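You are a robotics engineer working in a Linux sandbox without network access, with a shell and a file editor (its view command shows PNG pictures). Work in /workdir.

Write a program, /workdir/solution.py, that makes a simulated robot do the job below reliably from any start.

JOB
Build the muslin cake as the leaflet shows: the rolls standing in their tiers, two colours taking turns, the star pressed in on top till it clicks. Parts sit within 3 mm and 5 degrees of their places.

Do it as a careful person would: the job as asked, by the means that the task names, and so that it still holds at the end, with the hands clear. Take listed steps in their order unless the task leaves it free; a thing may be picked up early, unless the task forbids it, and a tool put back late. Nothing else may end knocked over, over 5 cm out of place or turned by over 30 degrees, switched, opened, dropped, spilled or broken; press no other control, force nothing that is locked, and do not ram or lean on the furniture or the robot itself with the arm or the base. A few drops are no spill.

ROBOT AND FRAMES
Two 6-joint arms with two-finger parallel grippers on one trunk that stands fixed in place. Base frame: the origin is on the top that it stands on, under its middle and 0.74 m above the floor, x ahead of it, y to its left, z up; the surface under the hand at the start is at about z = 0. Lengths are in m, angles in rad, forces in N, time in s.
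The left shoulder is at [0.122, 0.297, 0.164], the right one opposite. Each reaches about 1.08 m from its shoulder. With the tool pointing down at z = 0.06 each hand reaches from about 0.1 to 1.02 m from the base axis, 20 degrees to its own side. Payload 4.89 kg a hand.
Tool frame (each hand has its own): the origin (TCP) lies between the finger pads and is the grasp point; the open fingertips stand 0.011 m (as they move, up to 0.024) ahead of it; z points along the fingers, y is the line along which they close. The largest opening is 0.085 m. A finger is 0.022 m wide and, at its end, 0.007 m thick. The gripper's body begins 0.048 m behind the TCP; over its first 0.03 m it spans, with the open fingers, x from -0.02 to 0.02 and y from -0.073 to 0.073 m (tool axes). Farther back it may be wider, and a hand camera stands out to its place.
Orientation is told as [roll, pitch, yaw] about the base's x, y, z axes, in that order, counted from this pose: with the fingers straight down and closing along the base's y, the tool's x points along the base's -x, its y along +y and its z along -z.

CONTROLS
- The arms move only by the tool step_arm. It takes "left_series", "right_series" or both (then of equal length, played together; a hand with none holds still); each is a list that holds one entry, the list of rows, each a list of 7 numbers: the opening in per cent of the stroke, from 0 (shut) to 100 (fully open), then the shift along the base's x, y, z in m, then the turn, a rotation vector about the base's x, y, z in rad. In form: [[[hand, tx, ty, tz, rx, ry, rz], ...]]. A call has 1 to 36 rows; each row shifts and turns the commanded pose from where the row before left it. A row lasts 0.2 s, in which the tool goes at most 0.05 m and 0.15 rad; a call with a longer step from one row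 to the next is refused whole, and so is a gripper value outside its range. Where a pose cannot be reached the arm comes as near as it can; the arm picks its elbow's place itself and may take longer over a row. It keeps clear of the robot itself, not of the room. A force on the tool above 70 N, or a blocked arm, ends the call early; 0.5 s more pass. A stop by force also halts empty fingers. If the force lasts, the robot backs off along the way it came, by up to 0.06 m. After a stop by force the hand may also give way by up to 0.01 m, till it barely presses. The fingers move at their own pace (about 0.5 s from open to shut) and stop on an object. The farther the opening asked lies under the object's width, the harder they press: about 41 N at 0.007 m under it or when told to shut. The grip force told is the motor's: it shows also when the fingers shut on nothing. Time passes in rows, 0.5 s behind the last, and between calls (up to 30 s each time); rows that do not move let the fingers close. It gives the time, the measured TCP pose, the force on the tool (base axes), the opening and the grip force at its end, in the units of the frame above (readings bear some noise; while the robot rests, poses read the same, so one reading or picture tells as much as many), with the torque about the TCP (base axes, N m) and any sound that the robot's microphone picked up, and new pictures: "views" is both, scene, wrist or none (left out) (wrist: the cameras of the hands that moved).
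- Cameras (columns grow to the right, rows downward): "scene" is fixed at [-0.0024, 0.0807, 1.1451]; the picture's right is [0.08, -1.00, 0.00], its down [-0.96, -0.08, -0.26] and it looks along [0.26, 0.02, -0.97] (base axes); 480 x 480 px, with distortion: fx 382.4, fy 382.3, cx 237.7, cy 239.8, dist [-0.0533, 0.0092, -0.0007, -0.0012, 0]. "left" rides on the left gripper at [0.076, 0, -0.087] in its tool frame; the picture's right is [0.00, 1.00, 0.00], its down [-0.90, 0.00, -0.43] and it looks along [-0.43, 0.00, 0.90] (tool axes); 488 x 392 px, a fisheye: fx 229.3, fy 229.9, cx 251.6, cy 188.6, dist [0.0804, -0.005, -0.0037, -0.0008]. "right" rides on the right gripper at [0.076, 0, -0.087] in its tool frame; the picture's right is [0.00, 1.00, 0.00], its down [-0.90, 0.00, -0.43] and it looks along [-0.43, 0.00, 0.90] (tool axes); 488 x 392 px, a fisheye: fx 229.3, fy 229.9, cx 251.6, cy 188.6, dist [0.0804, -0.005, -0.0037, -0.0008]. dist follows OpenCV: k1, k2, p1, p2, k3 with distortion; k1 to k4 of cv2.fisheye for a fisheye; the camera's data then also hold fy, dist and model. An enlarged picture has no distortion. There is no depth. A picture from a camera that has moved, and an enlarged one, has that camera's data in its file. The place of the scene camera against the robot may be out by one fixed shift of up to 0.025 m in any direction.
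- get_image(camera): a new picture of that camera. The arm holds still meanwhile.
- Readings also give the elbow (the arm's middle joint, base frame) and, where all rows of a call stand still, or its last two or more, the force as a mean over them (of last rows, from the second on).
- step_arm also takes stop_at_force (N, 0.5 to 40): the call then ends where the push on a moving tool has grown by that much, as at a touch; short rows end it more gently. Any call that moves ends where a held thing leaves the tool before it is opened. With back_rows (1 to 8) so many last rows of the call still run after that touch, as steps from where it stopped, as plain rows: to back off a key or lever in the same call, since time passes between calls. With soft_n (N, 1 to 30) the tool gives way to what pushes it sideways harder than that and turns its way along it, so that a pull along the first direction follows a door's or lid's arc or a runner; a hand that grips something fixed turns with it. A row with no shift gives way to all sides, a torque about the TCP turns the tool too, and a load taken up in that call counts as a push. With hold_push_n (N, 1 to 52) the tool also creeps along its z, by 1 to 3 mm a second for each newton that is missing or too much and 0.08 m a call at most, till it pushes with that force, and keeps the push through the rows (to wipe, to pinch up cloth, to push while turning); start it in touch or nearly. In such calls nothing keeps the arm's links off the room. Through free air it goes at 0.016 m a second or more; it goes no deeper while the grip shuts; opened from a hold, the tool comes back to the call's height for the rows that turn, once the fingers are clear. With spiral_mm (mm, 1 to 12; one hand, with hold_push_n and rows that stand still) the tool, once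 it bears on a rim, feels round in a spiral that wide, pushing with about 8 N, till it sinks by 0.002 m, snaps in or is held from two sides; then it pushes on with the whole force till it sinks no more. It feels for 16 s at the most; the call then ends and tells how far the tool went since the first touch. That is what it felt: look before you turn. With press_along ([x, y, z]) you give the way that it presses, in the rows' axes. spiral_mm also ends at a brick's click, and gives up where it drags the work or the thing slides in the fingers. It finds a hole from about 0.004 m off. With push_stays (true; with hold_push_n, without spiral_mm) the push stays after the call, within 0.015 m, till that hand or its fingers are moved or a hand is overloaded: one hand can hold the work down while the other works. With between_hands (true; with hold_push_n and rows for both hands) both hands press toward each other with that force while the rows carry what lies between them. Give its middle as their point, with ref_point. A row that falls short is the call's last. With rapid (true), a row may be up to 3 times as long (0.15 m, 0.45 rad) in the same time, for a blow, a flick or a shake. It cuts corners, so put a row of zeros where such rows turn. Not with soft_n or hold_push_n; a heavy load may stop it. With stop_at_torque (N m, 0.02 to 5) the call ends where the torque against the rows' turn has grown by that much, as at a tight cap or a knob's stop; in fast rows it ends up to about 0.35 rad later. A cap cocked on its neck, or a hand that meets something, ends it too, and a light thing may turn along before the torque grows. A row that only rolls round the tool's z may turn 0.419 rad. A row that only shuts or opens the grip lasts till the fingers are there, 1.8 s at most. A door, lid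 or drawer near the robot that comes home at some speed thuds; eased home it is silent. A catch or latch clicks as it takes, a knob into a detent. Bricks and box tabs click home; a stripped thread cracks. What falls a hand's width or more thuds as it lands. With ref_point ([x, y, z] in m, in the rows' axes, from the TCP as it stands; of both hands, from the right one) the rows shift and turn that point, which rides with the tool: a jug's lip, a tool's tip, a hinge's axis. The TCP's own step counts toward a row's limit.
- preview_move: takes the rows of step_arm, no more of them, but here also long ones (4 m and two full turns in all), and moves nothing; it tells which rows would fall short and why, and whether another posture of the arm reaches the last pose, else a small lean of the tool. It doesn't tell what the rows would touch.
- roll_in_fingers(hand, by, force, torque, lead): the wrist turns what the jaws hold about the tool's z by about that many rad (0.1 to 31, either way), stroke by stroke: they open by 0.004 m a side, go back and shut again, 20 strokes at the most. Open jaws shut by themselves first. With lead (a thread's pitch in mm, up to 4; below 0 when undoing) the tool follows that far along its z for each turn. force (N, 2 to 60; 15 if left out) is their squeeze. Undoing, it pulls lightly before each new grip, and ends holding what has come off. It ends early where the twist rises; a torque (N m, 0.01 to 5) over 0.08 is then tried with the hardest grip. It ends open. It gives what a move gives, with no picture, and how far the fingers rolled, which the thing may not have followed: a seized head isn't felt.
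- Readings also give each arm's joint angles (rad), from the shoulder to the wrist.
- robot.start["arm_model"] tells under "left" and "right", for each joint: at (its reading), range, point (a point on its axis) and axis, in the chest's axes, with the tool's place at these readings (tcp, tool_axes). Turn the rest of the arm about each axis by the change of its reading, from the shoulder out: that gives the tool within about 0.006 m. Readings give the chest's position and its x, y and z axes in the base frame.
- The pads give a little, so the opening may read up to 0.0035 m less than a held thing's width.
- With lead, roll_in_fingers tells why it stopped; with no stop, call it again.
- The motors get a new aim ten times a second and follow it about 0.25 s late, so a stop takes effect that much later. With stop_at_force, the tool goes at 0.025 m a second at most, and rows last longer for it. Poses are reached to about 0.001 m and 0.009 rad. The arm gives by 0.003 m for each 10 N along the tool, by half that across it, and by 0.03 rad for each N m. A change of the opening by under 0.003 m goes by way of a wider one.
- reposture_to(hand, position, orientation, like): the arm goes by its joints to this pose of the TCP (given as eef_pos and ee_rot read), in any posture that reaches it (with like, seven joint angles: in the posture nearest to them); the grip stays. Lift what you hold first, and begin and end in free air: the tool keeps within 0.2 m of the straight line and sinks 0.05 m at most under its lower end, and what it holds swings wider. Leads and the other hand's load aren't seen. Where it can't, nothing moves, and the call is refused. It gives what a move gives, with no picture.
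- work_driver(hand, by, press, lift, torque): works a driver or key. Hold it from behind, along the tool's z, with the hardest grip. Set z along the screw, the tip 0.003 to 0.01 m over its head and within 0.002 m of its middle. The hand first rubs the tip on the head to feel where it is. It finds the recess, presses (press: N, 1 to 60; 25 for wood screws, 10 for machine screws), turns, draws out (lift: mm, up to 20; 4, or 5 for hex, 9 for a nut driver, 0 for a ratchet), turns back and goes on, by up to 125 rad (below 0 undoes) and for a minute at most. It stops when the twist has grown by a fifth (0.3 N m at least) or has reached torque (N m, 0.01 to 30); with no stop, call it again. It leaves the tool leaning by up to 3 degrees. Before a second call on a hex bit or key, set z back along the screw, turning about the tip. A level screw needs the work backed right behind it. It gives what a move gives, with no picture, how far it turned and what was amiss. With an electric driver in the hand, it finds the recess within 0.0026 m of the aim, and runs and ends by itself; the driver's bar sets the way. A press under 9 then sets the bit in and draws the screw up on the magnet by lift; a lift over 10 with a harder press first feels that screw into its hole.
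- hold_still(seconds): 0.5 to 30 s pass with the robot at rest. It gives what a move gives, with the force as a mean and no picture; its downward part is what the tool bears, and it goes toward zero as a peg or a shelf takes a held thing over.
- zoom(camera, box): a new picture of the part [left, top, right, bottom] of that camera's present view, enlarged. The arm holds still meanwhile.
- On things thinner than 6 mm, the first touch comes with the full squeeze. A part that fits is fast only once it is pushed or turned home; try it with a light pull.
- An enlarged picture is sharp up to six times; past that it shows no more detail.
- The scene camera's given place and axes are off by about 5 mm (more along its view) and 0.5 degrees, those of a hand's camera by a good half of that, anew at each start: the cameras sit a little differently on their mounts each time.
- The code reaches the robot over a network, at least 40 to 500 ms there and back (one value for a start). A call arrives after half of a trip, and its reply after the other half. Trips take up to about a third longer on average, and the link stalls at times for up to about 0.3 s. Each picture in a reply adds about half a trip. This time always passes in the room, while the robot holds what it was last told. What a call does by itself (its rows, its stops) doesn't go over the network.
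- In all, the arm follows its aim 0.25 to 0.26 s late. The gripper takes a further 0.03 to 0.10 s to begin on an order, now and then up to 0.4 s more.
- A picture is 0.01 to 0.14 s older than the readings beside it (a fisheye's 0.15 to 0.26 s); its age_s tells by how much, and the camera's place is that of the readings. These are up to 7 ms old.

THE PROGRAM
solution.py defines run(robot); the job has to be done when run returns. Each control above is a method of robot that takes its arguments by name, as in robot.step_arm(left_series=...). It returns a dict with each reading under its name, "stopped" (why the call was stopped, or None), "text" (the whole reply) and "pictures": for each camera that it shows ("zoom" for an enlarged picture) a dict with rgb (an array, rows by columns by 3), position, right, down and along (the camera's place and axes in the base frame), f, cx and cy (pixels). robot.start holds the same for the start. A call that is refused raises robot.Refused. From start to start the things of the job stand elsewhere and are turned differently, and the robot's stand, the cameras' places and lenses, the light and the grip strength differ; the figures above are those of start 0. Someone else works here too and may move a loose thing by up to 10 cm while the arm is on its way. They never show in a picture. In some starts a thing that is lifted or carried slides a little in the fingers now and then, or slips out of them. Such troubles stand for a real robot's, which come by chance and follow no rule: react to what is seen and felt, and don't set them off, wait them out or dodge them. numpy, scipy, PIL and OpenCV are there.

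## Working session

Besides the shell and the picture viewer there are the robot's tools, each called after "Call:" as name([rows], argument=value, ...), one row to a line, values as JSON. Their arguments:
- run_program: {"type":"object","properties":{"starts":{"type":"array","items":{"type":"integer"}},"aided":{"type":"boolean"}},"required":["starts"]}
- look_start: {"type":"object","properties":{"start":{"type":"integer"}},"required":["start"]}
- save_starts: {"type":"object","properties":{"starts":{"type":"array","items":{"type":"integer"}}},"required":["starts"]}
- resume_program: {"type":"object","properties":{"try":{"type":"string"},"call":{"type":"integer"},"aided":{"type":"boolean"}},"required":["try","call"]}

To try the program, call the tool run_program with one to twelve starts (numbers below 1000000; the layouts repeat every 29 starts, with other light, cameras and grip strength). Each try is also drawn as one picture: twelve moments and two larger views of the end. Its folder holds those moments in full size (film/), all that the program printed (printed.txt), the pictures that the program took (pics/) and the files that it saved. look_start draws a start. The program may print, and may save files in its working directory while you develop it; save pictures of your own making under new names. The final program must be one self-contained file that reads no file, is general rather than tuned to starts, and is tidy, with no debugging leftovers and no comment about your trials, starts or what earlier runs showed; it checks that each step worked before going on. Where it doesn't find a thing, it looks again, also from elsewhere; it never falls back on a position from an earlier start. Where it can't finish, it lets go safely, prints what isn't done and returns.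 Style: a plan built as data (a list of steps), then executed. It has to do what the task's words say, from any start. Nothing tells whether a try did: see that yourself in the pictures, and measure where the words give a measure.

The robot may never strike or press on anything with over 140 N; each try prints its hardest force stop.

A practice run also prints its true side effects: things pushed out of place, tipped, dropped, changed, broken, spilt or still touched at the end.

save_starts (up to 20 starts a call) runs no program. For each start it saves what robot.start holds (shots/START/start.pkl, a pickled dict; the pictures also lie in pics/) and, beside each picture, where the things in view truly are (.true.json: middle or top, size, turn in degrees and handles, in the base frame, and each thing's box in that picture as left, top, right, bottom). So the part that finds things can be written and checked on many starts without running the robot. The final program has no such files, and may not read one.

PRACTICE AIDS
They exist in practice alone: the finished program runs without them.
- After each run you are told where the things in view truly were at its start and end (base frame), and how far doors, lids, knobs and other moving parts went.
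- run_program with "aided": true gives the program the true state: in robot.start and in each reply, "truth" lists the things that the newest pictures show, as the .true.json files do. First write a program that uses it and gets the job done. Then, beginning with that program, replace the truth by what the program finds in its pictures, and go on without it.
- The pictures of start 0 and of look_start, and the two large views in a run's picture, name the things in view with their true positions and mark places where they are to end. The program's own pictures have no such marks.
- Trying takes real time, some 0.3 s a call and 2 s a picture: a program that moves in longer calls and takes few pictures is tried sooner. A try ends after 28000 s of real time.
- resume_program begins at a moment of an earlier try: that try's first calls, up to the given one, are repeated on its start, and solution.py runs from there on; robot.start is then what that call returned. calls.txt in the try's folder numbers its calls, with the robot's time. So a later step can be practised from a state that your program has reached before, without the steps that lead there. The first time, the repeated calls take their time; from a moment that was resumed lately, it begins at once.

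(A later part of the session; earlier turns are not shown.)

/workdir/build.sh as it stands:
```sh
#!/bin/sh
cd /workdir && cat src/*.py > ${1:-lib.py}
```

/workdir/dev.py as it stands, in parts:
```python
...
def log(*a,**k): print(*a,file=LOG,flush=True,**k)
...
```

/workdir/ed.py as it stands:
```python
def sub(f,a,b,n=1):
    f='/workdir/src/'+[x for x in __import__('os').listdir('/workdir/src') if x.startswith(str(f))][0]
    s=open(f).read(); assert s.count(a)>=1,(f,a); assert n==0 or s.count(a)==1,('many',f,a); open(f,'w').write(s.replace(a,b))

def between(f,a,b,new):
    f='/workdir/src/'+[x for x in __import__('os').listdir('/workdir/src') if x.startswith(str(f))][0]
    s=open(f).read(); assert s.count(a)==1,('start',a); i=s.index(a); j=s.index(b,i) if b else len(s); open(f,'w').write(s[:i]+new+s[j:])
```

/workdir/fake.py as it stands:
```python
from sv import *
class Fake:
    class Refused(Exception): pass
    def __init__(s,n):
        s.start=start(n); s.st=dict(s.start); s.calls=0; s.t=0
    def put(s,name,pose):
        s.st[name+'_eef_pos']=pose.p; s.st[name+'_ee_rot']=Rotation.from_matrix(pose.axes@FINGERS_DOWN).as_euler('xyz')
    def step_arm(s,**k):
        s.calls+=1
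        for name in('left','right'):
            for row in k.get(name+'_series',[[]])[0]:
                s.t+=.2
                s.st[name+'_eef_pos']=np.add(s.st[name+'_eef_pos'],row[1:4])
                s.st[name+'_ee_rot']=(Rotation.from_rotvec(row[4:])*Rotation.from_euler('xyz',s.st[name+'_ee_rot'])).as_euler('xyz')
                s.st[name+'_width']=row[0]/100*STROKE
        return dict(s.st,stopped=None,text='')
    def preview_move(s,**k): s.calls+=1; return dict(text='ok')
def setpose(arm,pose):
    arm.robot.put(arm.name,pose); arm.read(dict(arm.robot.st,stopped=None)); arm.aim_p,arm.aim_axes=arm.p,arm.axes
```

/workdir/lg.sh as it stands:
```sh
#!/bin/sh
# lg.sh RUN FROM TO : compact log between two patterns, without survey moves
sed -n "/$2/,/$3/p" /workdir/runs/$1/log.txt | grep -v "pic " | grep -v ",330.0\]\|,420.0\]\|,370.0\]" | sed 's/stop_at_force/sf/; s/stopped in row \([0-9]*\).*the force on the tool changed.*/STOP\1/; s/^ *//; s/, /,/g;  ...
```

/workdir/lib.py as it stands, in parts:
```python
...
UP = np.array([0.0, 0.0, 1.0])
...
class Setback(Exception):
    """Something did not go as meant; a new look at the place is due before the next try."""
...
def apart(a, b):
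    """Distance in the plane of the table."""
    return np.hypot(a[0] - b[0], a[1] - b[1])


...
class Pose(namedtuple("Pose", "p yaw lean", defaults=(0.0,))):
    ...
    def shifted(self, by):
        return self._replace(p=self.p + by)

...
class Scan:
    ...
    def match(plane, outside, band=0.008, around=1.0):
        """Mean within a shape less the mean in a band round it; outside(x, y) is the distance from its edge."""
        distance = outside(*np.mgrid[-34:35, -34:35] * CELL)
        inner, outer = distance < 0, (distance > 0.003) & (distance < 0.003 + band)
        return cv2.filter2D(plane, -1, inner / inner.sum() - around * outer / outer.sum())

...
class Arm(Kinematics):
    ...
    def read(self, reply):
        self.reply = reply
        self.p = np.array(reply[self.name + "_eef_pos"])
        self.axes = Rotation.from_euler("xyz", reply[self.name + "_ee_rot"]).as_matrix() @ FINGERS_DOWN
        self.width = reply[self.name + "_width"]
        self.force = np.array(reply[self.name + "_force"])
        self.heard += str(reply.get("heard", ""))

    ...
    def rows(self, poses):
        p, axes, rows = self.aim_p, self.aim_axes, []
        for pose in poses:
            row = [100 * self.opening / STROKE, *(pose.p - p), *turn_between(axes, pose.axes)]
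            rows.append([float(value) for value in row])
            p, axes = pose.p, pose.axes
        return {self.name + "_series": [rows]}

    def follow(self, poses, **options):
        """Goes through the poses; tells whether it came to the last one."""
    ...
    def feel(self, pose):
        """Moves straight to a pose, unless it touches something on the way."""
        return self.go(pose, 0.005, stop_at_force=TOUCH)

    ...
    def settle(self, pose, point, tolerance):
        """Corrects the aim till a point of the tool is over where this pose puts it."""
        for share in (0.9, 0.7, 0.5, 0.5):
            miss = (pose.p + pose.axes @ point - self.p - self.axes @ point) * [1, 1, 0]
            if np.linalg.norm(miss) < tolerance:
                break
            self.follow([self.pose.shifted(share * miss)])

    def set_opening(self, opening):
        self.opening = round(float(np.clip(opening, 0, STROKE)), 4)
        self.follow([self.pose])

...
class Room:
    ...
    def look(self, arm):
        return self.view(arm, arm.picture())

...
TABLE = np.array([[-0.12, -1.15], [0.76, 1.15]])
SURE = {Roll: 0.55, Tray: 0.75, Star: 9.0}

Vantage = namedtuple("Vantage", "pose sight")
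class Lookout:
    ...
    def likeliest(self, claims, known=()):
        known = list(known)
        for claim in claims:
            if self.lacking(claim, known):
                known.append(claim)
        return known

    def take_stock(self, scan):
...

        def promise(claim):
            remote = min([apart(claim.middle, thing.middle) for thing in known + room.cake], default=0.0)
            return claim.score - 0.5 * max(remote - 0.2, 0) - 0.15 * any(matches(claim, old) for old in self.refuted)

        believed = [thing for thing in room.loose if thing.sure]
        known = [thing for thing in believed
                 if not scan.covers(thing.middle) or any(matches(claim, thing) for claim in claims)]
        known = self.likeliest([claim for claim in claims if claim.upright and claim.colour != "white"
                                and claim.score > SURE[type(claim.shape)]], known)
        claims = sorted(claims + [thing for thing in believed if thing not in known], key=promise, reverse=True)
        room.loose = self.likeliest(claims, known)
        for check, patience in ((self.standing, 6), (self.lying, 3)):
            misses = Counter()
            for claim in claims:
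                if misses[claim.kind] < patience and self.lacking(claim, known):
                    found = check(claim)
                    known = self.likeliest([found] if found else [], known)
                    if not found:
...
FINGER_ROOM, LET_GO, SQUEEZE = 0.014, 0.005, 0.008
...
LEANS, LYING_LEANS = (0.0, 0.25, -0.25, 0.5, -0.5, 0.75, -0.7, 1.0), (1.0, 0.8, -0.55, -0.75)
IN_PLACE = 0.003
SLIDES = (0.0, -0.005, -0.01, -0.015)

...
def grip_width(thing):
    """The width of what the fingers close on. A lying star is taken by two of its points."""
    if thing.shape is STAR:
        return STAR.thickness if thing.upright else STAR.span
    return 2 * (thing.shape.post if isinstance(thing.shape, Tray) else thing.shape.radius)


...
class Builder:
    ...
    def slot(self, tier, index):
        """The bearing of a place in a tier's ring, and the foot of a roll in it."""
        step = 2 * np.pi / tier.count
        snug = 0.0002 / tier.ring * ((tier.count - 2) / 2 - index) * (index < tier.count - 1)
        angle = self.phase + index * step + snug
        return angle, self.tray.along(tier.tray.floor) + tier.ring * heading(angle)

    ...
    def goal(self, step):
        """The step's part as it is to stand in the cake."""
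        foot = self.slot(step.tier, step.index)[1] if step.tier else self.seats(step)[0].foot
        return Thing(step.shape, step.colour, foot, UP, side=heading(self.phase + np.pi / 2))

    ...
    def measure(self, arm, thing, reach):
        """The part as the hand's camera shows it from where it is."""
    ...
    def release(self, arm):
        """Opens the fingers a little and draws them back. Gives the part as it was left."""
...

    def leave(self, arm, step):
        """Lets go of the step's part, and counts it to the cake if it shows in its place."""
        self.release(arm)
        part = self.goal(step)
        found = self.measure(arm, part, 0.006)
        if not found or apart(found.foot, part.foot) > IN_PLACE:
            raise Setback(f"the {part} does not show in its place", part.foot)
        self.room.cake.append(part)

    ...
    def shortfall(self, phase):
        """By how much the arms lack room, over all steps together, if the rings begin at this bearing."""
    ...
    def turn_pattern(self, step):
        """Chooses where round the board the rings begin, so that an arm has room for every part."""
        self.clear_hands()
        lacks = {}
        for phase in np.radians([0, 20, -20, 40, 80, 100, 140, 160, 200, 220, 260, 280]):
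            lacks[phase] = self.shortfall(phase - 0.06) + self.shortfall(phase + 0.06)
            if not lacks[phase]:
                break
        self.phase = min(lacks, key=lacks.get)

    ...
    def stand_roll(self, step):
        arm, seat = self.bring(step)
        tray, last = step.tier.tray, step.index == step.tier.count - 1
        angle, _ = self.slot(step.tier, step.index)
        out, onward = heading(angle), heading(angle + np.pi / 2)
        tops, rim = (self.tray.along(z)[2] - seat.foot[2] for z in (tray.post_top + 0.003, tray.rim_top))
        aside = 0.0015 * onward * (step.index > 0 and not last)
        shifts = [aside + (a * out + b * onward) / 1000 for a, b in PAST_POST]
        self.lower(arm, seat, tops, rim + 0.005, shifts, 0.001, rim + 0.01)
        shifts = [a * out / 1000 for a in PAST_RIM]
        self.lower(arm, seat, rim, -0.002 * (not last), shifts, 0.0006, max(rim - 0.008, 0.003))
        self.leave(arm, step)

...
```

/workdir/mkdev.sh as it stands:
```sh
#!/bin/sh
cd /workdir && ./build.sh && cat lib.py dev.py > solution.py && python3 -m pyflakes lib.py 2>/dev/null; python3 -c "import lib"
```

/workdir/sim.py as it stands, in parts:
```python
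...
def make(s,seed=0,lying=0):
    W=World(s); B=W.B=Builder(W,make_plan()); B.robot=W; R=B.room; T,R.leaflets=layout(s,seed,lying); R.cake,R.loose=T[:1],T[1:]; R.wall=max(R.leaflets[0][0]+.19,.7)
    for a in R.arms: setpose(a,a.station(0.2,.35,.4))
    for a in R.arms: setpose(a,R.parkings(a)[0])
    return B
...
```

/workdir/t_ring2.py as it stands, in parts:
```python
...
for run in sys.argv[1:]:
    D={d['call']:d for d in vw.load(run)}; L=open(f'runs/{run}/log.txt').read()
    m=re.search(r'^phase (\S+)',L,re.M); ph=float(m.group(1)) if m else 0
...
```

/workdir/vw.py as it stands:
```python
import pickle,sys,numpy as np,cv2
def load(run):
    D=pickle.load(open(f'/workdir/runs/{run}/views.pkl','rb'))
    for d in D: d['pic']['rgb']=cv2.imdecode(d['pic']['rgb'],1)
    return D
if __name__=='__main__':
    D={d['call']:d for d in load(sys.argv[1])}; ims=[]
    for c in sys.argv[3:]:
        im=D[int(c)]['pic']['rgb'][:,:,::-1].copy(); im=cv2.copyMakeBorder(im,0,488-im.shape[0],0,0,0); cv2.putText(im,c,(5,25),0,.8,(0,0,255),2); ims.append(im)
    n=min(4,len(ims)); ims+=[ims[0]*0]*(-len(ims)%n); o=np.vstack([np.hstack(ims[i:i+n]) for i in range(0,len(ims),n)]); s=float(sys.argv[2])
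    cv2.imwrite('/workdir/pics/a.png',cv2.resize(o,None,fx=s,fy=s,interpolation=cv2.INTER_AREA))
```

```bash
cd /workdir && cat > t_a.py <<'E'
from sim import *
for s in range(int(sys.argv[1]),20,2):
    B=make(s); print(s,np.round(B.room.cake[0].foot[:2],2),*['%d:%.0f'%(p,1e3*(B.shortfall(np.radians(p)-.06)+B.shortfall(np.radians(p)+.06))) for p in (180,0,200,160,60,-60)],flush=True)
E
python3 t_a.py 0 > /tmp/a0 & python3 t_a.py 1 > /tmp/a1; wait; sort -n /tmp/a0 /tmp/a1
```

```text
0 [0.19 0.09] 180:0 0:0 200:0 160:0 60:0 -60:0
1 [0.41 0.48] 180:0 0:0 200:0 160:0 60:0 -60:0
2 [ 0.32 -0.03] 180:0 0:0 200:0 160:0 60:0 -60:0
3 [0.32 0.07] 180:0 0:0 200:0 160:0 60:0 -60:0
4 [ 0.28 -0.05] 180:0 0:0 200:0 160:0 60:0 -60:0
5 [ 0.17 -0.1 ] 180:0 0:0 200:0 160:0 60:0 -60:0
6 [0.33 0.1 ] 180:0 0:0 200:0 160:0 60:0 -60:0
7 [0.27 0.  ] 180:0 0:0 200:0 160:0 60:0 -60:0
8 [0.25 0.  ] 180:0 0:0 200:0 160:0 60:0 -60:0
9 [0.33 0.39] 180:43 0:43 200:0 160:0 60:43 -60:43
10 [0.23 0.08] 180:0 0:0 200:0 160:0 60:0 -60:0
11 [0.32 0.02] 180:0 0:0 200:0 160:0 60:0 -60:0
12 [ 0.42 -0.07] 180:0 0:0 200:0 160:0 60:0 -60:0
13 [0.26 0.09] 180:0 0:0 200:0 160:0 60:0 -60:0
14 [ 0.27 -0.14] 180:0 0:0 200:0 160:0 60:0 -60:0
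15 [ 0.32 -0.03] 180:0 0:0 200:0 160:0 60:0 -60:0
16 [ 0.18 -0.19] 180:9 0:8 200:20 160:0 60:8 -60:5
17 [ 0.32 -0.03] 180:0 0:0 200:0 160:0 60:0 -60:0
18 [0.32 0.61] 180:0 0:0 200:0 160:0 60:0 -60:0
19 [0.32 0.1 ] 180:0 0:0 200:0 160:0 60:0 -60:0
```

```bash
cd /workdir && python3 - <<'E'
from ed import *
sub(80,'snug = 0.0002 /','snug = 0.0001 /')
sub(80,'[0, 20, -20, 40, 80, 100, 140, 160, 200, 220, 260, 280]','[180, 200, 160, 220, 260, 280, 320, 340, 20, 40, 80, 100]')
sub(80,'IN_PLACE = 0.003\n','IN_PLACE, NEAT = 0.003, 0.0013\n')
between(80,'    def leave(self, arm, step):','        if not found or apart(found.foot, part.foot) > IN_PLACE','''    def shift_roll(self, arm, pose, load, by):
        """Takes hold again of the roll that the hand let go in this pose, and sets it a little aside."""
        if not arm.feel(pose):
            raise Setback(f"the fingers did not get down to the {load}", pose.p)
        arm.settle(pose, load.foot, 0.0005)
        arm.set_opening(grip_width(load) - SQUEEZE)
        arm.load = load
        arm.follow([arm.pose.shifted(by + 0.001 * UP)])
        arm.settle(pose.shifted(by), load.foot, 0.0004)
        self.release(arm)

    def leave(self, arm, step, play=np.zeros(3)):
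        """Lets go of the step's part, and counts it to the cake if it shows in its place.
        If it is a little off in the direction in which it has play, it is set right first."""
        part, pose, load = self.goal(step), arm.pose, arm.load
        self.release(arm)
        found = self.measure(arm, part, 0.006)
        miss = (part.foot - found.foot) @ play if found else 0.0
        if abs(miss) > NEAT:
            self.shift_roll(arm, pose, load, miss * play)
            found = self.measure(arm, part, 0.006)
''')
sub(80,'''max(rim - 0.008, 0.003))
        self.leave(arm, step)''','''max(rim - 0.008, 0.003))
        self.leave(arm, step, onward * (not last))''')
E
./build.sh; grep -n "yellow\|^leaflets\|<star\|^==" runs/023_start17/log.txt | cut -c1-200 | grep -v "fit_roll.*ax.-\?0.[1-9]" | sed -n 1,16p; ./lg.sh 023_start17 "stand face cloth 5" "stand face cloth 6" | grep -v "^mv" | cut -c1-170
```

```text
1:== look round the arms' feet clock 0.0 0.0 cpu 0 wall 0
25:   <yellow face cloth [225.0, -422.6, 0.0] ax[0.0, 0.0] s0.69>
28:   <yellow face cloth [50.0, -245.1, 0.0] ax[0.0, 0.0] s0.50>
29:   <yellow face cloth [80.0, -260.1, 0.0] ax[0.0, 0.0] s0.34>
33:leaflets [] 0
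34:== find the board and the parts clock 38.1 41.5 cpu 7 wall 38
124:  fit_star <star [40.0, -252.5, 0.0] ax[0.0, 0.0] s0.63> -> None 1.7s 
132:  fit_star <star [47.5, -240.0, 0.0] ax[0.0, 0.0] s0.42> -> None 1.5s 
140:  fit_star <star [-13.5, -252.5, 10.1] ax[57.2, 0.0] s0.63> -> None 2.3s 
145:  fit_star <star [-6.0, -240.0, 10.1] ax[57.2, 0.0] s0.42> -> None 1.7s 
197:  fit_star <star [40.0, -252.5, 0.0] ax[0.0, 0.0] s0.60> -> None 1.5s 
202:  fit_star <star [47.5, -240.0, 0.0] ax[0.0, 0.0] s0.44> -> None 1.9s 
207:  fit_star <star [-13.5, -252.5, 10.1] ax[57.2, 0.0] s0.60> -> None 1.8s 
212:  fit_star <star [-6.0, -240.0, 10.1] ax[57.2, 0.0] s0.44> -> None 1.6s 
227:   <yellow face cloth [220.0, -422.5, 0.0] ax[0.0, 0.0] s0.71>
228:   <yellow face cloth [122.5, -120.0, 0.0] ax[0.0, 0.0] s0.71>
== stand face cloth 5 (yellow) in the wide tier clock 1142.1 1099.4 cpu 107 wall 968
choose -> (<yellow face cloth [617.5,212.5,0.0] s0.58>,M(15.6,left,park[181.7,-843.8,420.0],P([617.5,215.5,58.7],4.71,-0.25),None)) 1.9s 
fit_roll <yellow face cloth [617.5,212.5,0.0] s0.58> -> None 0.0s 
!! SETBACK ('the yellow face cloth is not where it was',array([0.6175,0.2125,0.029 ]))
fit_star <star [620.0,210.0,0.0] s0.73> -> <star [620.7,210.8,1.0] s0.92> 1.8s 
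preview right hand would fall short: row 5,6,7 (row 5: the arm would meet the robot's body; short by 0.036 m and 0.035 rad; another posture of the arm reaches the last po
choose -> (<yellow face cloth [42.5,-247.5,0.0] s0.64>,M(10.4,left,park[181.7,-843.8,420.0],P([42.5,-251.5,59.0],4.71,0.00),(4.65,0.004))) 0.5s 
fit_roll <yellow face cloth [42.5,-247.5,0.0] s0.64> -> None 0.0s 
!! SETBACK ('the yellow face cloth is not where it was',array([ 0.0425,-0.2475, 0.029 ]))
choose -> (<yellow face cloth [42.5,-195.0,0.0] s0.87>,M(11.9,left,park[181.7,-843.8,420.0],P([42.5,-199.0,59.0],4.71,0.00),(4.65,0.004))) 0.4s 
fit_roll <yellow face cloth [42.5,-195.0,0.0] s0.87> -> <yellow face cloth [41.1,-196.2,0.0] s0.88> 0.0s 
fit_tray <wide tier [319.4,-30.3,100.5] s0.00> -> <wide tier [319.7,-30.3,100.5] s0.96> 0.1s 
fit_roll <yellow face cloth [316.8,-91.0,217.4] ax[-0.0,-0.1] s0.87> -> <yellow face cloth [316.0,-90.8,217.4] ax[-0.0,-0.1] s0.83> 0.0s 
fit_roll <yellow face cloth [316.8,-91.0,212.4] ax[-0.0,-0.1] s0.87> -> <yellow face cloth [315.6,-94.8,212.4] ax[-0.0,-0.1] s0.81> 0.0s 
fit_roll <yellow face cloth [316.8,-91.0,207.4] ax[-0.0,-0.1] s0.87> -> None 0.0s 
fit_roll <yellow face cloth [316.8,-91.0,202.4] ax[-0.0,-0.1] s0.87> -> None 0.0s 
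fit_roll <yellow face cloth [316.8,-91.0,217.4] ax[-0.0,-0.1] s0.87> -> <yellow face cloth [316.0,-90.8,217.4] ax[-0.0,-0.1] s0.83> 0.0s 
fit_shifted_roll <yellow face cloth [316.8,-91.0,217.4] ax[-0.0,-0.1] s0.87> -> <yellow face cloth [316.0,-90.8,217.4] ax[-0.0,-0.1] s0.83> 0.1s 
fit_roll <yellow face cloth [302.2,-59.9,104.7] s0.00> -> <yellow face cloth [302.1,-58.8,104.7] s0.90> 0.0s 
== stand face cloth 6 (green) in the wide tier clock 1414.2 1313.3 cpu 133 wall 1172
```

```bash
cd /workdir && python3 - <<'E'
from ed import *
sub(70,'''        known = self.likeliest([claim for claim in claims if claim.upright and claim.colour != "white"
                                and claim.score > SURE[type(claim.shape)]], known)
''','''        known = self.likeliest([claim for claim in claims
                                if claim.upright and claim.score > SURE.get(claim.colour, np.inf)], known)
''')
sub(70,'''SURE = {Roll: 0.55, Tray: 0.75, Star: 9.0}
''','''# Scores from which a find needs no closer look. White, yellow and gold things always get one.
SURE = {"blue": 0.55, "green": 0.55, "pink": 0.55, "wood": 0.75}
''')
E
./mkdev.sh; python3 sim.py 2,0,0
```

```text
2 0 0 board [ 0.32 -0.03] ok ph 180 relays 0 sim 460 cpu 13
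```

Call:
run_program(starts=[32,42,43,33,41,30], aided=false)

```text
start 32: the program ran to its end; ended at 1273 s after 667 calls; force stops 0; side effects: none; picture: runs/024_start32/film.png
truly, at the start (base frame, m): cake board middle [0.32, 0.07, 0.059], turned -90.0 degrees; rolled muslin middle [0.279, 0.523, 0.038], turned -73.0 degrees; rolled muslin middle [0.285, 0.294, 0.038], turned -43.0 degrees; rolled muslin middle [0.161, 0.163, 0.038], turned -178.0 degrees; rolled muslin middle [0.309, 0.43, 0.038], turned 55.0 degrees; rolled muslin middle [0.482, 0.198, 0.038], turned -34.0 degrees; rolled muslin middle [0.204, 0.367, 0.038], turned -174.0 degrees; wide cake tier middle [0.414, 0.313, 0.04], turned 178.0 degrees; rolled face cloth middle [0.349, 0.218, 0.029], turned 94.0 degrees; rolled face cloth middle [0.31, -0.14, 0.029], turned -18.0 degrees; rolled face cloth middle [0.386, -0.245, 0.029], turned -154.0 degrees; rolled face cloth middle [0.515, 0.08, 0.029], turned -116.0 degrees; rolled face cloth middle [0.481, -0.069, 0.029], turned 51.0 degrees; rolled face cloth middle [0.22, -0.078, 0.029], turned 56.0 degrees; narrow cake tier middle [0.191, -0.25, 0.025], turned -116.0 degrees; rolled sock middle [0.405, -0.317, 0.022], turned 35.0 degrees
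truly, at the end (base frame, m): cake board middle [0.32, 0.07, 0.059], turned -90.0 degrees; rolled muslin middle [0.298, 0.031, 0.062], turned -46.0 degrees; rolled muslin middle [0.275, 0.069, 0.062], turned 178.0 degrees; rolled muslin middle [0.365, 0.069, 0.062], turned 51.0 degrees; rolled muslin middle [0.342, 0.031, 0.062], turned -38.0 degrees; rolled muslin middle [0.298, 0.108, 0.062], turned -141.0 degrees; wide cake tier middle [0.32, 0.071, 0.141], turned 178.0 degrees; rolled face cloth middle [0.286, 0.07, 0.134], turned 91.0 degrees; rolled face cloth middle [0.303, 0.1, 0.134], turned -3.0 degrees; rolled face cloth middle [0.336, 0.101, 0.134], turned -157.0 degrees; rolled face cloth middle [0.355, 0.07, 0.134], turned -119.0 degrees; rolled face cloth middle [0.337, 0.041, 0.134], turned 48.0 degrees; rolled face cloth middle [0.304, 0.041, 0.134], turned 54.0 degrees; narrow cake tier middle [0.32, 0.071, 0.189], turned -117.0 degrees; rolled sock middle [0.339, 0.057, 0.19], turned 41.0 degrees; rolled sock middle [0.312, 0.048, 0.19], turned -170.0 degrees
The cake is built.

start 42: the program ran to its end; ended at 1112 s after 697 calls; force stops 0; side effects: none; picture: runs/024_start42/film.png
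truly, at the start (base frame, m): cake board middle [0.256, 0.086, 0.059], turned 96.0 degrees; rolled muslin middle [0.191, 0.431, 0.038], turned 173.0 degrees; rolled muslin middle [0.284, 0.25, 0.038], turned 79.0 degrees; rolled muslin middle [0.21, 0.341, 0.038], turned 119.0 degrees; rolled muslin middle [0.404, 0.527, 0.038], turned 5.0 degrees; rolled muslin middle [0.186, 0.261, 0.038], turned -43.0 degrees; rolled muslin middle [0.55, 0.471, 0.038], turned -172.0 degrees; wide cake tier middle [0.436, 0.235, 0.04], turned -93.0 degrees; rolled face cloth middle [0.116, -0.2, 0.029], turned 179.0 degrees; rolled face cloth middle [0.207, -0.288, 0.029], turned 118.0 degrees; rolled face cloth middle [0.413, -0.143, 0.029], turned -98.0 degrees; rolled face cloth middle [0.526, -0.18, 0.029], turned -44.0 degrees; rolled face cloth middle [0.279, -0.12, 0.029], turned -37.0 degrees; rolled face cloth middle [0.495, 0.134, 0.029], turned -46.0 degrees; narrow cake tier middle [0.457, -0.031, 0.025], turned 49.0 degrees; rolled sock middle [0.366, -0.218, 0.022], turned -73.0 degrees
truly, at the end (base frame, m): cake board middle [0.256, 0.086, 0.059], turned 96.0 degrees; rolled muslin middle [0.279, 0.124, 0.062], turned -146.0 degrees; rolled muslin middle [0.233, 0.045, 0.062], turned 76.0 degrees; rolled muslin middle [0.301, 0.086, 0.062], turned 3.0 degrees; rolled muslin middle [0.211, 0.085, 0.062], turned -46.0 degrees; rolled muslin middle [0.233, 0.124, 0.062], turned -162.0 degrees; wide cake tier middle [0.256, 0.087, 0.141], turned -87.0 degrees; rolled face cloth middle [0.273, 0.116, 0.134], turned -169.0 degrees; rolled face cloth middle [0.239, 0.116, 0.134], turned 86.0 degrees; rolled face cloth middle [0.273, 0.057, 0.134], turned -101.0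 degrees; rolled face cloth middle [0.29, 0.087, 0.134], turned -48.0 degrees; rolled face cloth middle [0.222, 0.085, 0.134], turned -38.0 degrees; rolled face cloth middle [0.241, 0.056, 0.134], turned -56.0 degrees; narrow cake tier middle [0.256, 0.086, 0.189], turned 50.0 degrees; rolled sock middle [0.25, 0.064, 0.19], turned -64.0 degrees; rolled sock middle [0.249, 0.109, 0.19], turned -60.0 degrees
stand muslin 4 (white) in the board: the white muslin is not where it was
The cake is built.

start 43: the program ran to its end; ended at 1080 s after 656 calls; force stops 0; side effects: none; picture: runs/024_start43/film.png
truly, at the start (base frame, m): cake board middle [0.27, -0.136, 0.059], turned 79.0 degrees; rolled muslin middle [0.605, 0.168, 0.038], turned -4.0 degrees; rolled muslin middle [0.245, 0.119, 0.038], turned -145.0 degrees; rolled muslin middle [0.309, 0.224, 0.038], turned 96.0 degrees; rolled muslin middle [0.156, 0.13, 0.038], turned 58.0 degrees; rolled muslin middle [0.17, 0.325, 0.038], turned 177.0 degrees; rolled muslin middle [0.428, -0.119, 0.038], turned 149.0 degrees; wide cake tier middle [0.435, 0.064, 0.04], turned -84.0 degrees; rolled face cloth middle [0.19, 0.027, 0.029], turned -175.0 degrees; rolled face cloth middle [0.24, -0.465, 0.029], turned 77.0 degrees; rolled face cloth middle [0.29, -0.358, 0.029], turned 154.0 degrees; rolled face cloth middle [0.28, -0.546, 0.029], turned -130.0 degrees; rolled face cloth middle [0.463, -0.198, 0.029], turned 104.0 degrees; rolled face cloth middle [0.38, -0.306, 0.029], turned 19.0 degrees; narrow cake tier middle [0.472, -0.284, 0.025], turned -88.0 degrees; rolled sock middle [0.35, -0.596, 0.022], turned 156.0 degrees
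truly, at the end (base frame, m): cake board middle [0.27, -0.136, 0.059], turned 79.0 degrees; rolled muslin middle [0.292, -0.175, 0.062], turned -8.0 degrees; rolled muslin middle [0.314, -0.137, 0.062], turned -147.0 degrees; rolled muslin middle [0.226, -0.136, 0.062], turned 93.0 degrees; rolled muslin middle [0.248, -0.097, 0.062], turned 58.0 degrees; rolled muslin middle [0.293, -0.097, 0.062], turned -66.0 degrees; rolled muslin middle [0.248, -0.175, 0.062], turned 146.0 degrees; wide cake tier middle [0.269, -0.136, 0.141], turned -83.0 degrees; rolled face cloth middle [0.236, -0.136, 0.134], turned -177.0 degrees; rolled face cloth middle [0.254, -0.106, 0.134], turned 77.0 degrees; rolled face cloth middle [0.287, -0.106, 0.134], turned 151.0 degrees; rolled face cloth middle [0.303, -0.136, 0.134], turned -133.0 degrees; rolled face cloth middle [0.287, -0.165, 0.134], turned 101.0 degrees; rolled face cloth middle [0.254, -0.166, 0.134], turned 17.0 degrees; narrow cake tier middle [0.269, -0.135, 0.189], turned -88.0 degrees; rolled sock middle [0.289, -0.122, 0.19], turned 159.0 degrees
The cake is built.

start 33: the program ran to its end; ended at 1390 s after 700 calls; force stops 0; side effects: none; picture: runs/024_start33/film.png
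truly, at the start (base frame, m): cake board middle [0.284, -0.05, 0.059], turned -88.0 degrees; rolled muslin middle [0.089, 0.095, 0.038], turned -152.0 degrees; rolled muslin middle [0.305, 0.229, 0.038], turned 171.0 degrees; rolled muslin middle [0.52, 0.311, 0.038], turned 127.0 degrees; rolled muslin middle [0.031, 0.177, 0.038], turned 41.0 degrees; rolled muslin middle [0.236, 0.402, 0.038], turned -87.0 degrees; rolled muslin middle [0.283, 0.141, 0.038], turned 3.0 degrees; wide cake tier middle [0.42, 0.158, 0.04], turned -91.0 degrees; rolled face cloth middle [0.41, -0.358, 0.029], turned 26.0 degrees; rolled face cloth middle [0.038, -0.227, 0.029], turned 173.0 degrees; rolled face cloth middle [0.114, -0.116, 0.029], turned -43.0 degrees; rolled face cloth middle [0.48, -0.434, 0.029], turned 19.0 degrees; rolled face cloth middle [0.2, -0.26, 0.029], turned -72.0 degrees; rolled face cloth middle [0.328, -0.475, 0.029], turned 85.0 degrees; narrow cake tier middle [0.415, -0.239, 0.025], turned 1.0 degrees; rolled sock middle [0.318, -0.26, 0.022], turned 22.0 degrees
truly, at the end (base frame, m): cake board middle [0.284, -0.051, 0.059], turned -87.0 degrees; rolled muslin middle [0.239, -0.051, 0.062], turned -156.0 degrees; rolled muslin middle [0.329, -0.051, 0.062], turned 169.0 degrees; rolled muslin middle [0.306, -0.089, 0.062], turned 106.0 degrees; rolled muslin middle [0.262, -0.012, 0.062], turned 42.0 degrees; rolled muslin middle [0.308, -0.012, 0.062], turned -165.0 degrees; rolled muslin middle [0.262, -0.089, 0.062], turned 0.0 degrees; wide cake tier middle [0.284, -0.05, 0.141], turned -92.0 degrees; rolled face cloth middle [0.301, -0.019, 0.134], turned 22.0 degrees; rolled face cloth middle [0.267, -0.079, 0.134], turned -175.0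 degrees; rolled face cloth middle [0.25, -0.051, 0.134], turned -46.0 degrees; rolled face cloth middle [0.267, -0.02, 0.134], turned 19.0 degrees; rolled face cloth middle [0.301, -0.079, 0.134], turned -91.0 degrees; rolled face cloth middle [0.319, -0.05, 0.134], turned 81.0 degrees; narrow cake tier middle [0.284, -0.05, 0.189], turned 1.0 degrees; rolled sock middle [0.303, -0.064, 0.19], turned 28.0 degrees
stand muslin 3 (blue) in the board: the blue muslin is not where it was
The cake is built.

start 41: the program ran to its end; ended at 1301 s after 724 calls; force stops 0; side effects: none; picture: runs/024_start41/film.png
truly, at the start (base frame, m): cake board middle [0.422, -0.067, 0.059], turned 96.0 degrees; rolled muslin middle [0.293, 0.405, 0.038], turned 40.0 degrees; rolled muslin middle [0.088, 0.191, 0.038], turned 110.0 degrees; rolled muslin middle [0.253, 0.296, 0.038], turned 81.0 degrees; rolled muslin middle [0.358, 0.1, 0.038], turned -102.0 degrees; rolled muslin middle [0.173, -0.041, 0.038], turned 150.0 degrees; rolled muslin middle [0.396, 0.448, 0.038], turned 155.0 degrees; wide cake tier middle [0.588, 0.291, 0.04], turned -61.0 degrees; rolled face cloth middle [0.221, -0.358, 0.029], turned -98.0 degrees; rolled face cloth middle [0.383, -0.384, 0.029], turned 110.0 degrees; rolled face cloth middle [0.364, -0.445, 0.029], turned -86.0 degrees; rolled face cloth middle [0.409, -0.506, 0.029], turned 91.0 degrees; rolled face cloth middle [0.251, -0.093, 0.029], turned -46.0 degrees; rolled face cloth middle [0.355, -0.217, 0.029], turned 19.0 degrees; narrow cake tier middle [0.449, -0.262, 0.025], turned 15.0 degrees; rolled sock middle [0.315, -0.364, 0.022], turned -86.0 degrees
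truly, at the end (base frame, m): cake board middle [0.422, -0.067, 0.059], turned 96.0 degrees; rolled muslin middle [0.445, -0.027, 0.062], turned 36.0 degrees; rolled muslin middle [0.467, -0.067, 0.062], turned 106.0 degrees; rolled muslin middle [0.401, -0.106, 0.062], turned -104.0 degrees; rolled muslin middle [0.378, -0.067, 0.062], turned 148.0 degrees; rolled muslin middle [0.401, -0.028, 0.062], turned 154.0 degrees; wide cake tier middle [0.423, -0.066, 0.141], turned -62.0 degrees; rolled face cloth middle [0.441, -0.036, 0.134], turned -41.0 degrees; rolled face cloth middle [0.456, -0.067, 0.134], turned 107.0 degrees; rolled face cloth middle [0.44, -0.095, 0.134], turned -74.0 degrees; rolled face cloth middle [0.405, -0.037, 0.134], turned 109.0 degrees; rolled face cloth middle [0.389, -0.066, 0.134], turned -48.0 degrees; rolled face cloth middle [0.406, -0.096, 0.134], turned 17.0 degrees; narrow cake tier middle [0.423, -0.066, 0.189], turned 15.0 degrees; rolled sock middle [0.417, -0.09, 0.19], turned -92.0 degrees; rolled sock middle [0.443, -0.081, 0.19], turned -95.0 degrees
The cake is built.

start 30: the program ran to its end; ended at 1077 s after 691 calls; force stops 0; side effects: none; picture: runs/024_start30/film.png
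truly, at the start (base frame, m): cake board middle [0.408, 0.482, 0.059], turned 177.0 degrees; rolled muslin middle [0.323, 0.671, 0.038], turned -68.0 degrees; rolled muslin middle [0.249, 0.636, 0.038], turned 76.0 degrees; rolled muslin middle [0.058, 0.599, 0.038], turned -120.0 degrees; rolled muslin middle [0.348, 0.777, 0.038], turned -74.0 degrees; rolled muslin middle [0.355, 0.916, 0.038], turned -20.0 degrees; rolled muslin middle [0.079, 0.814, 0.038], turned -106.0 degrees; wide cake tier middle [0.45, 0.723, 0.04], turned -91.0 degrees; rolled face cloth middle [0.344, 0.06, 0.029], turned 83.0 degrees; rolled face cloth middle [0.252, 0.152, 0.029], turned -59.0 degrees; rolled face cloth middle [0.157, 0.289, 0.029], turned 135.0 degrees; rolled face cloth middle [0.257, 0.515, 0.029], turned -15.0 degrees; rolled face cloth middle [0.148, 0.172, 0.029], turned 10.0 degrees; rolled face cloth middle [0.519, 0.142, 0.029], turned -142.0 degrees; narrow cake tier middle [0.432, 0.282, 0.025], turned -94.0 degrees; rolled sock middle [0.267, 0.007, 0.022], turned 162.0 degrees
truly, at the end (base frame, m): cake board middle [0.408, 0.482, 0.059], turned 177.0 degrees; rolled muslin middle [0.364, 0.482, 0.062], turned -71.0 degrees; rolled muslin middle [0.386, 0.443, 0.062], turned 73.0 degrees; rolled muslin middle [0.431, 0.521, 0.062], turned -123.0 degrees; rolled muslin middle [0.453, 0.481, 0.062], turned -77.0 degrees; rolled muslin middle [0.431, 0.443, 0.062], turned -8.0 degrees; rolled muslin middle [0.386, 0.521, 0.062], turned -106.0 degrees; wide cake tier middle [0.408, 0.482, 0.141], turned -90.0 degrees; rolled face cloth middle [0.425, 0.453, 0.134], turned 80.0 degrees; rolled face cloth middle [0.392, 0.512, 0.134], turned -58.0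 degrees; rolled face cloth middle [0.425, 0.512, 0.134], turned 99.0 degrees; rolled face cloth middle [0.392, 0.452, 0.134], turned -14.0 degrees; rolled face cloth middle [0.374, 0.482, 0.134], turned 7.0 degrees; rolled face cloth middle [0.442, 0.482, 0.134], turned -144.0 degrees; narrow cake tier middle [0.407, 0.482, 0.189], turned -93.0 degrees; rolled sock middle [0.427, 0.498, 0.19], turned 165.0 degrees
The cake is built.
```

```bash
cd /workdir; R="024_start32 024_start42 024_start43 024_start33 024_start41 024_start30"; python3 t_ring2.py $R | cut -c5-; cat > t_mend.py <<'E'
import sys,re
from lib import *
vec=lambda s:np.array(eval(s))
for run in sys.argv[1:]:
    L=open(f'runs/{run}/log.txt').read(); o=[]
    for s in re.split(r'^== ',L,flags=re.M):
        if s.startswith('stand') and 'soft_n' in s:
            f=re.findall(r'fit_roll <[a-z ]+ (\[.*?\]).*?-> <[a-z ]+ (\[.*?\])',s[s.rindex('soft_n'):])
            if len(f)>1: o.append(s.split('(')[0][6:]+' '.join('%.1f'%np.linalg.norm(vec(a)-vec(b)) for a,b in f))
    n=[s.count('soft_n') for s in re.split(r'^== ',L,flags=re.M) if 'soft_n' in s]
    print(run,o,'slides',*n,'heard',set(re.findall(r"'heard': (.*?)\}",L)),re.findall(r'fit_mount.*?-> \((.*?\]), (\d\.\d\d)',L))
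E
python3 t_mend.py $R; python3 - <<'E'
import vw,re,cv2,numpy as np
ims=[]
for run in "024_start32 024_start42 024_start43 024_start33 024_start41 024_start30".split():
    D=vw.load(run); S=[d for d in D if d['load'] and d['load'][0]=='star']; ims.append([S[0]['pic']['rgb'],D[-1]['pic']['rgb']])
o=np.vstack([np.hstack([i[k] for i in ims]) for k in (0,1)])[:,:,::-1]; cv2.imwrite('pics/a.png',cv2.resize(o,None,fx=.5,fy=.5,interpolation=cv2.INTER_AREA))
E
```

```text
start32 muslin rad [ 0.2 -0.1 -0.4 -0.7  nan  nan] tan [ 0.2 -0.1 -1.  -1.1  nan  nan] dev 0.9
start32  cloth rad [-0.1 -0.7 -0.8 -0.2 -0.3 -0. ] tan [0.5 0.6 0.  0.1 1.4 0.2] dev 1.0
start32 sock   rad [ 0.2 -0.7 -0.7 -0.4 -0.4] tan [-0.3 -0.3 -0.3 -0.1  0.2] dev 0.7
start42 muslin rad [-0.6  1.   nan -0.4 -0.7 -0.7] tan [1.3 0.4 nan 0.5 0.  0.5] dev 1.0
start42  cloth rad [ 0.2  0.4 -0.5 -0.6 -0.  -0.7] tan [ 1.6  1.6 -0.2  0.8  0.7  0.2] dev 1.1
start42 sock   rad [ 0.2 -0.8 -0.7 -0.5  0. ] tan [-0.8  0.6  0.   0.3 -0.1] dev 1.0
start43 muslin rad [-0.9 -0.7  nan -1.1 -0.5 -1. ] tan [-0.2  0.7  nan -0.4 -0.7 -0.4] dev 1.2
start43  cloth rad [-0.4 -0.2 -0.6 -1.  -0.2 -0.5] tan [ 0.4  1.1  0.7  0.2 -0.2 -1.2] dev 1.4
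start43 sock   rad [ 0.2 -1.1 -0.6 -0.6 -0.5] tan [-0.2 -0.2  0.3 -0.6  0.1] dev 1.1
start33 muslin rad [ 0.  -0.4 -0.9 -0.6 -0.6  nan] tan [-0.  -0.  -0.4 -0.7 -1.   nan] dev 0.9
start33  cloth rad [-0.1 -0.6 -1.   0.1  0.7  0.1] tan [ 0.9 -0.   0.2 -0.1  0.5  0.1] dev 1.0
start33 sock   rad [ 0.2 -0.3 -0.7 -0.2  1. ] tan [ 0.  -1.   0.1 -0.   1. ] dev 1.4
start41 muslin rad [-0.6 -0.6 -0.1 -1.1  nan  nan] tan [-0.   0.6 -0.7 -0.6  nan  nan] dev 1.2
start41  cloth rad [-0.2 -0.4 -0.5 -0.9 -0.  -0.2] tan [ 0.4  0.2  0.1 -0.4 -0.4  0.7] dev 1.1
start41 sock   rad [ 0.1 -0.  -0.3 -0.3  0.4] tan [-0.3  0.8 -0.5 -0.4  0.4] dev 0.8
start30 muslin rad [-0.6 -0.7 -0.2 -0.6 -0.6  nan] tan [ 0.3  0.7  0.3 -0.6 -0.2  nan] dev 0.9
start30  cloth rad [-0.1 -0.  -0.5 -0.8 -0.2 -0.6] tan [ 0.4  0.9  0.3  0.   0.  -0.3] dev 0.9
start30 sock   rad [-0.3 -0.3 -0.7  0.7 -0. ] tan [0.1 0.6 0.2 1.1 0.4] dev 0.9
024_start32 [] slides 2 2 2 2 2 2 1 2 2 2 2 2 2 1 2 2 2 2 2 2 heard {"'snap'"} [('[2.3, -1.6, -4.0, -3.1, -0.2, 2.0]', '0.24'), ('[-3.7, -2.5, -3.3, 6.4, -4.8, -1.7]', '0.38')]
024_start42 ['sock 4 1.4 1.1'] slides 2 2 2 2 2 2 2 2 2 2 2 2 2 2 2 2 2 2 2 2 heard {"'snap'"} [('[2.4, 2.3, 6.7, -0.2, 1.7, 0.7]', '0.55'), ('[-2.1, 1.8, 10.1, 3.5, -2.9, 1.9]', '0.33')]
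024_start43 [] slides 2 2 2 2 2 2 1 2 2 2 2 2 2 1 2 2 2 2 2 2 heard {"'snap'"} [('[-0.2, 0.9, 1.0, -3.3, 1.0, -0.2]', '0.35'), ('[1.1, 1.1, -1.5, 3.1, 0.4, -0.7]', '0.41')]
024_start33 [] slides 2 2 2 2 2 2 1 2 2 2 2 2 2 1 2 2 2 2 2 2 heard {"'snap'"} [('[-1.6, 1.3, 1.5, 0.2, -2.0, 0.8]', '0.37'), ('[2.0, -0.3, 5.8, -1.7, -1.9, -1.6]', '0.45')]
024_start41 [] slides 2 2 2 2 2 2 2 2 2 2 2 2 2 1 2 2 2 2 2 3 heard {"'snap'"} [('[-0.3, -3.1, 3.9, 0.3, 0.4, 2.7]', '0.25'), ('[-2.2, 0.9, 2.1, -1.2, 0.8, 0.3]', '0.34')]
024_start30 [] slides 2 2 2 2 2 2 1 2 3 2 2 2 2 1 2 2 2 2 2 2 heard {"'snap'"} [('[0.5, 0.6, 0.7, 3.8, -1.2, 2.7]', '0.42'), ('[0.6, 0.9, -2.8, 4.8, 2.1, 1.3]', '0.79')]
```

View /workdir/pics/a.png

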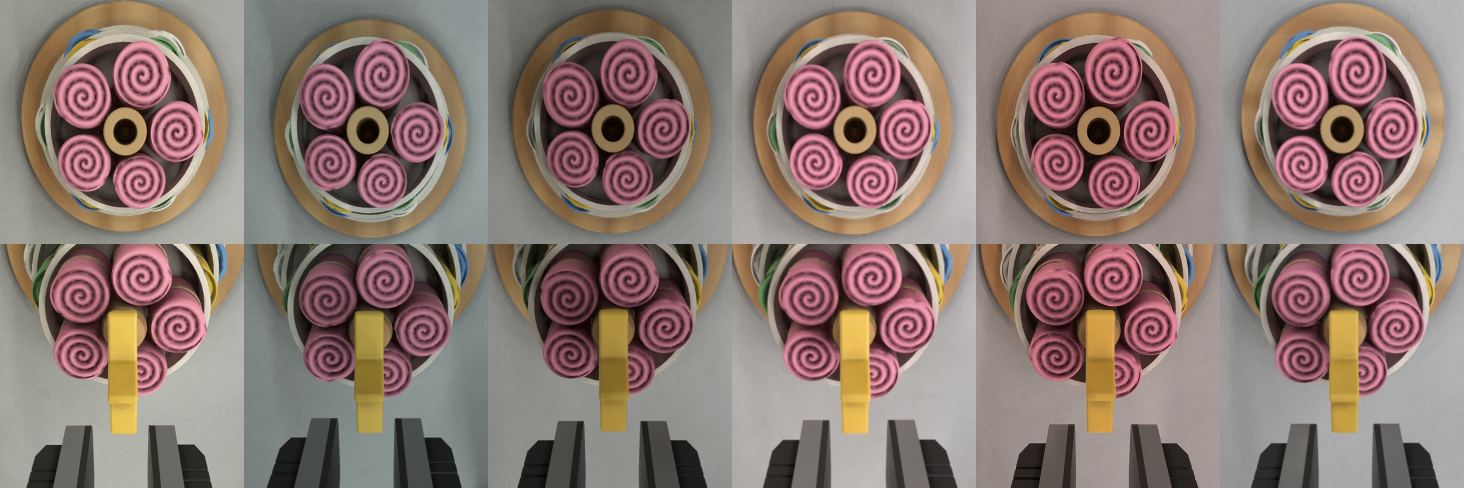

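```bash
cd /workdir && cat > t_slips.py <<'E'
import re,glob,numpy as np
for f in sorted(glob.glob('runs/0[12]*/log.txt')):
    L=open(f).read().split('\n'); step=''
    for i,l in enumerate(L):
        if l.startswith('=='): step=l[3:28]
        if 'slipped out' in l and 'SETBACK' in l:
            M=[x for x in L[max(i-14,0):i] if x.startswith('    mv')]; rows=[]
            for x in M[::-1]:
                m=re.match(r'\s+mv \d+ \w (\d+) P\((\[.*?\]).* w (\S+)',x); r=re.search(r'stopped in row (\d+)',x)
                rows.append(f"{r[1]}/{m[1]}" if r else m[1])
                if m[1]=='1' and len(rows)>1 and 'stop' not in x and int(rows[-2].split('/')[-1])==3: break
            print(f[5:16],step,'rows since grip',rows[::-1],re.search(r'array\((.*)\)\)',l)[1].replace(' ','')[:40])
        m=re.match(r'\s+fit_shifted_\w+ <(.*?) (\[.*?\]).*-> <.*? (\[.*?\])',l)
        if m and abs(eval(m[2])[2]-eval(m[3])[2])>2: print(f[5:16],step,'slid %.1f'%(eval(m[2])[2]-eval(m[3])[2]))
E
python3 t_slips.py
```

```text
015_start19 stand face cloth 6 (green rows since grip ['1', '3'] [0.57654726,-0.22641338,0.05470267]
017_start10 stand muslin 6 (white) in slid 4.9
017_start10 stand face cloth 6 (green rows since grip ['1', '3', '4'] [0.23117381,-0.24124142,0.20180792]
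017_start10 stand sock 5 (pink) in th slid 3.2
017_start6/ stand muslin 2 (white) in rows since grip ['1', '3', '5'] [0.44609076,0.26240088,0.15349716]
017_start7/ stand face cloth 6 (green slid 6.7
019_start3/ press the star in clock 1 rows since grip ['1', '3'] [0.13163794,-0.16630721,0.05313538]
021_start10 press the star in clock 7 slid 7.9
021_start5/ press the star in clock 7 slid 8.2
022_start10 press the star in clock 1 slid 11.5
022_start10 press the star in clock 1 slid 20.0
022_start5/ press the star in clock 8 slid 10.7
023_start15 stand face cloth 5 (yello rows since grip ['1', '3', '5', '33/48'] [0.37539149,-0.28441597,0.2352538]
023_start18 stand face cloth 5 (yello rows since grip ['1', '3'] [0.2720131,0.106368,0.06499363]
023_start18 stand sock 1 (pink) in th slid 2.3
023_start18 press the star in clock 1 slid 5.6
023_start9/ stand muslin 3 (blue) in  slid 2.4
023_start9/ stand muslin 5 (blue) in  slid 2.6
024_start30 stand sock 2 (pink) in th slid 3.9
```

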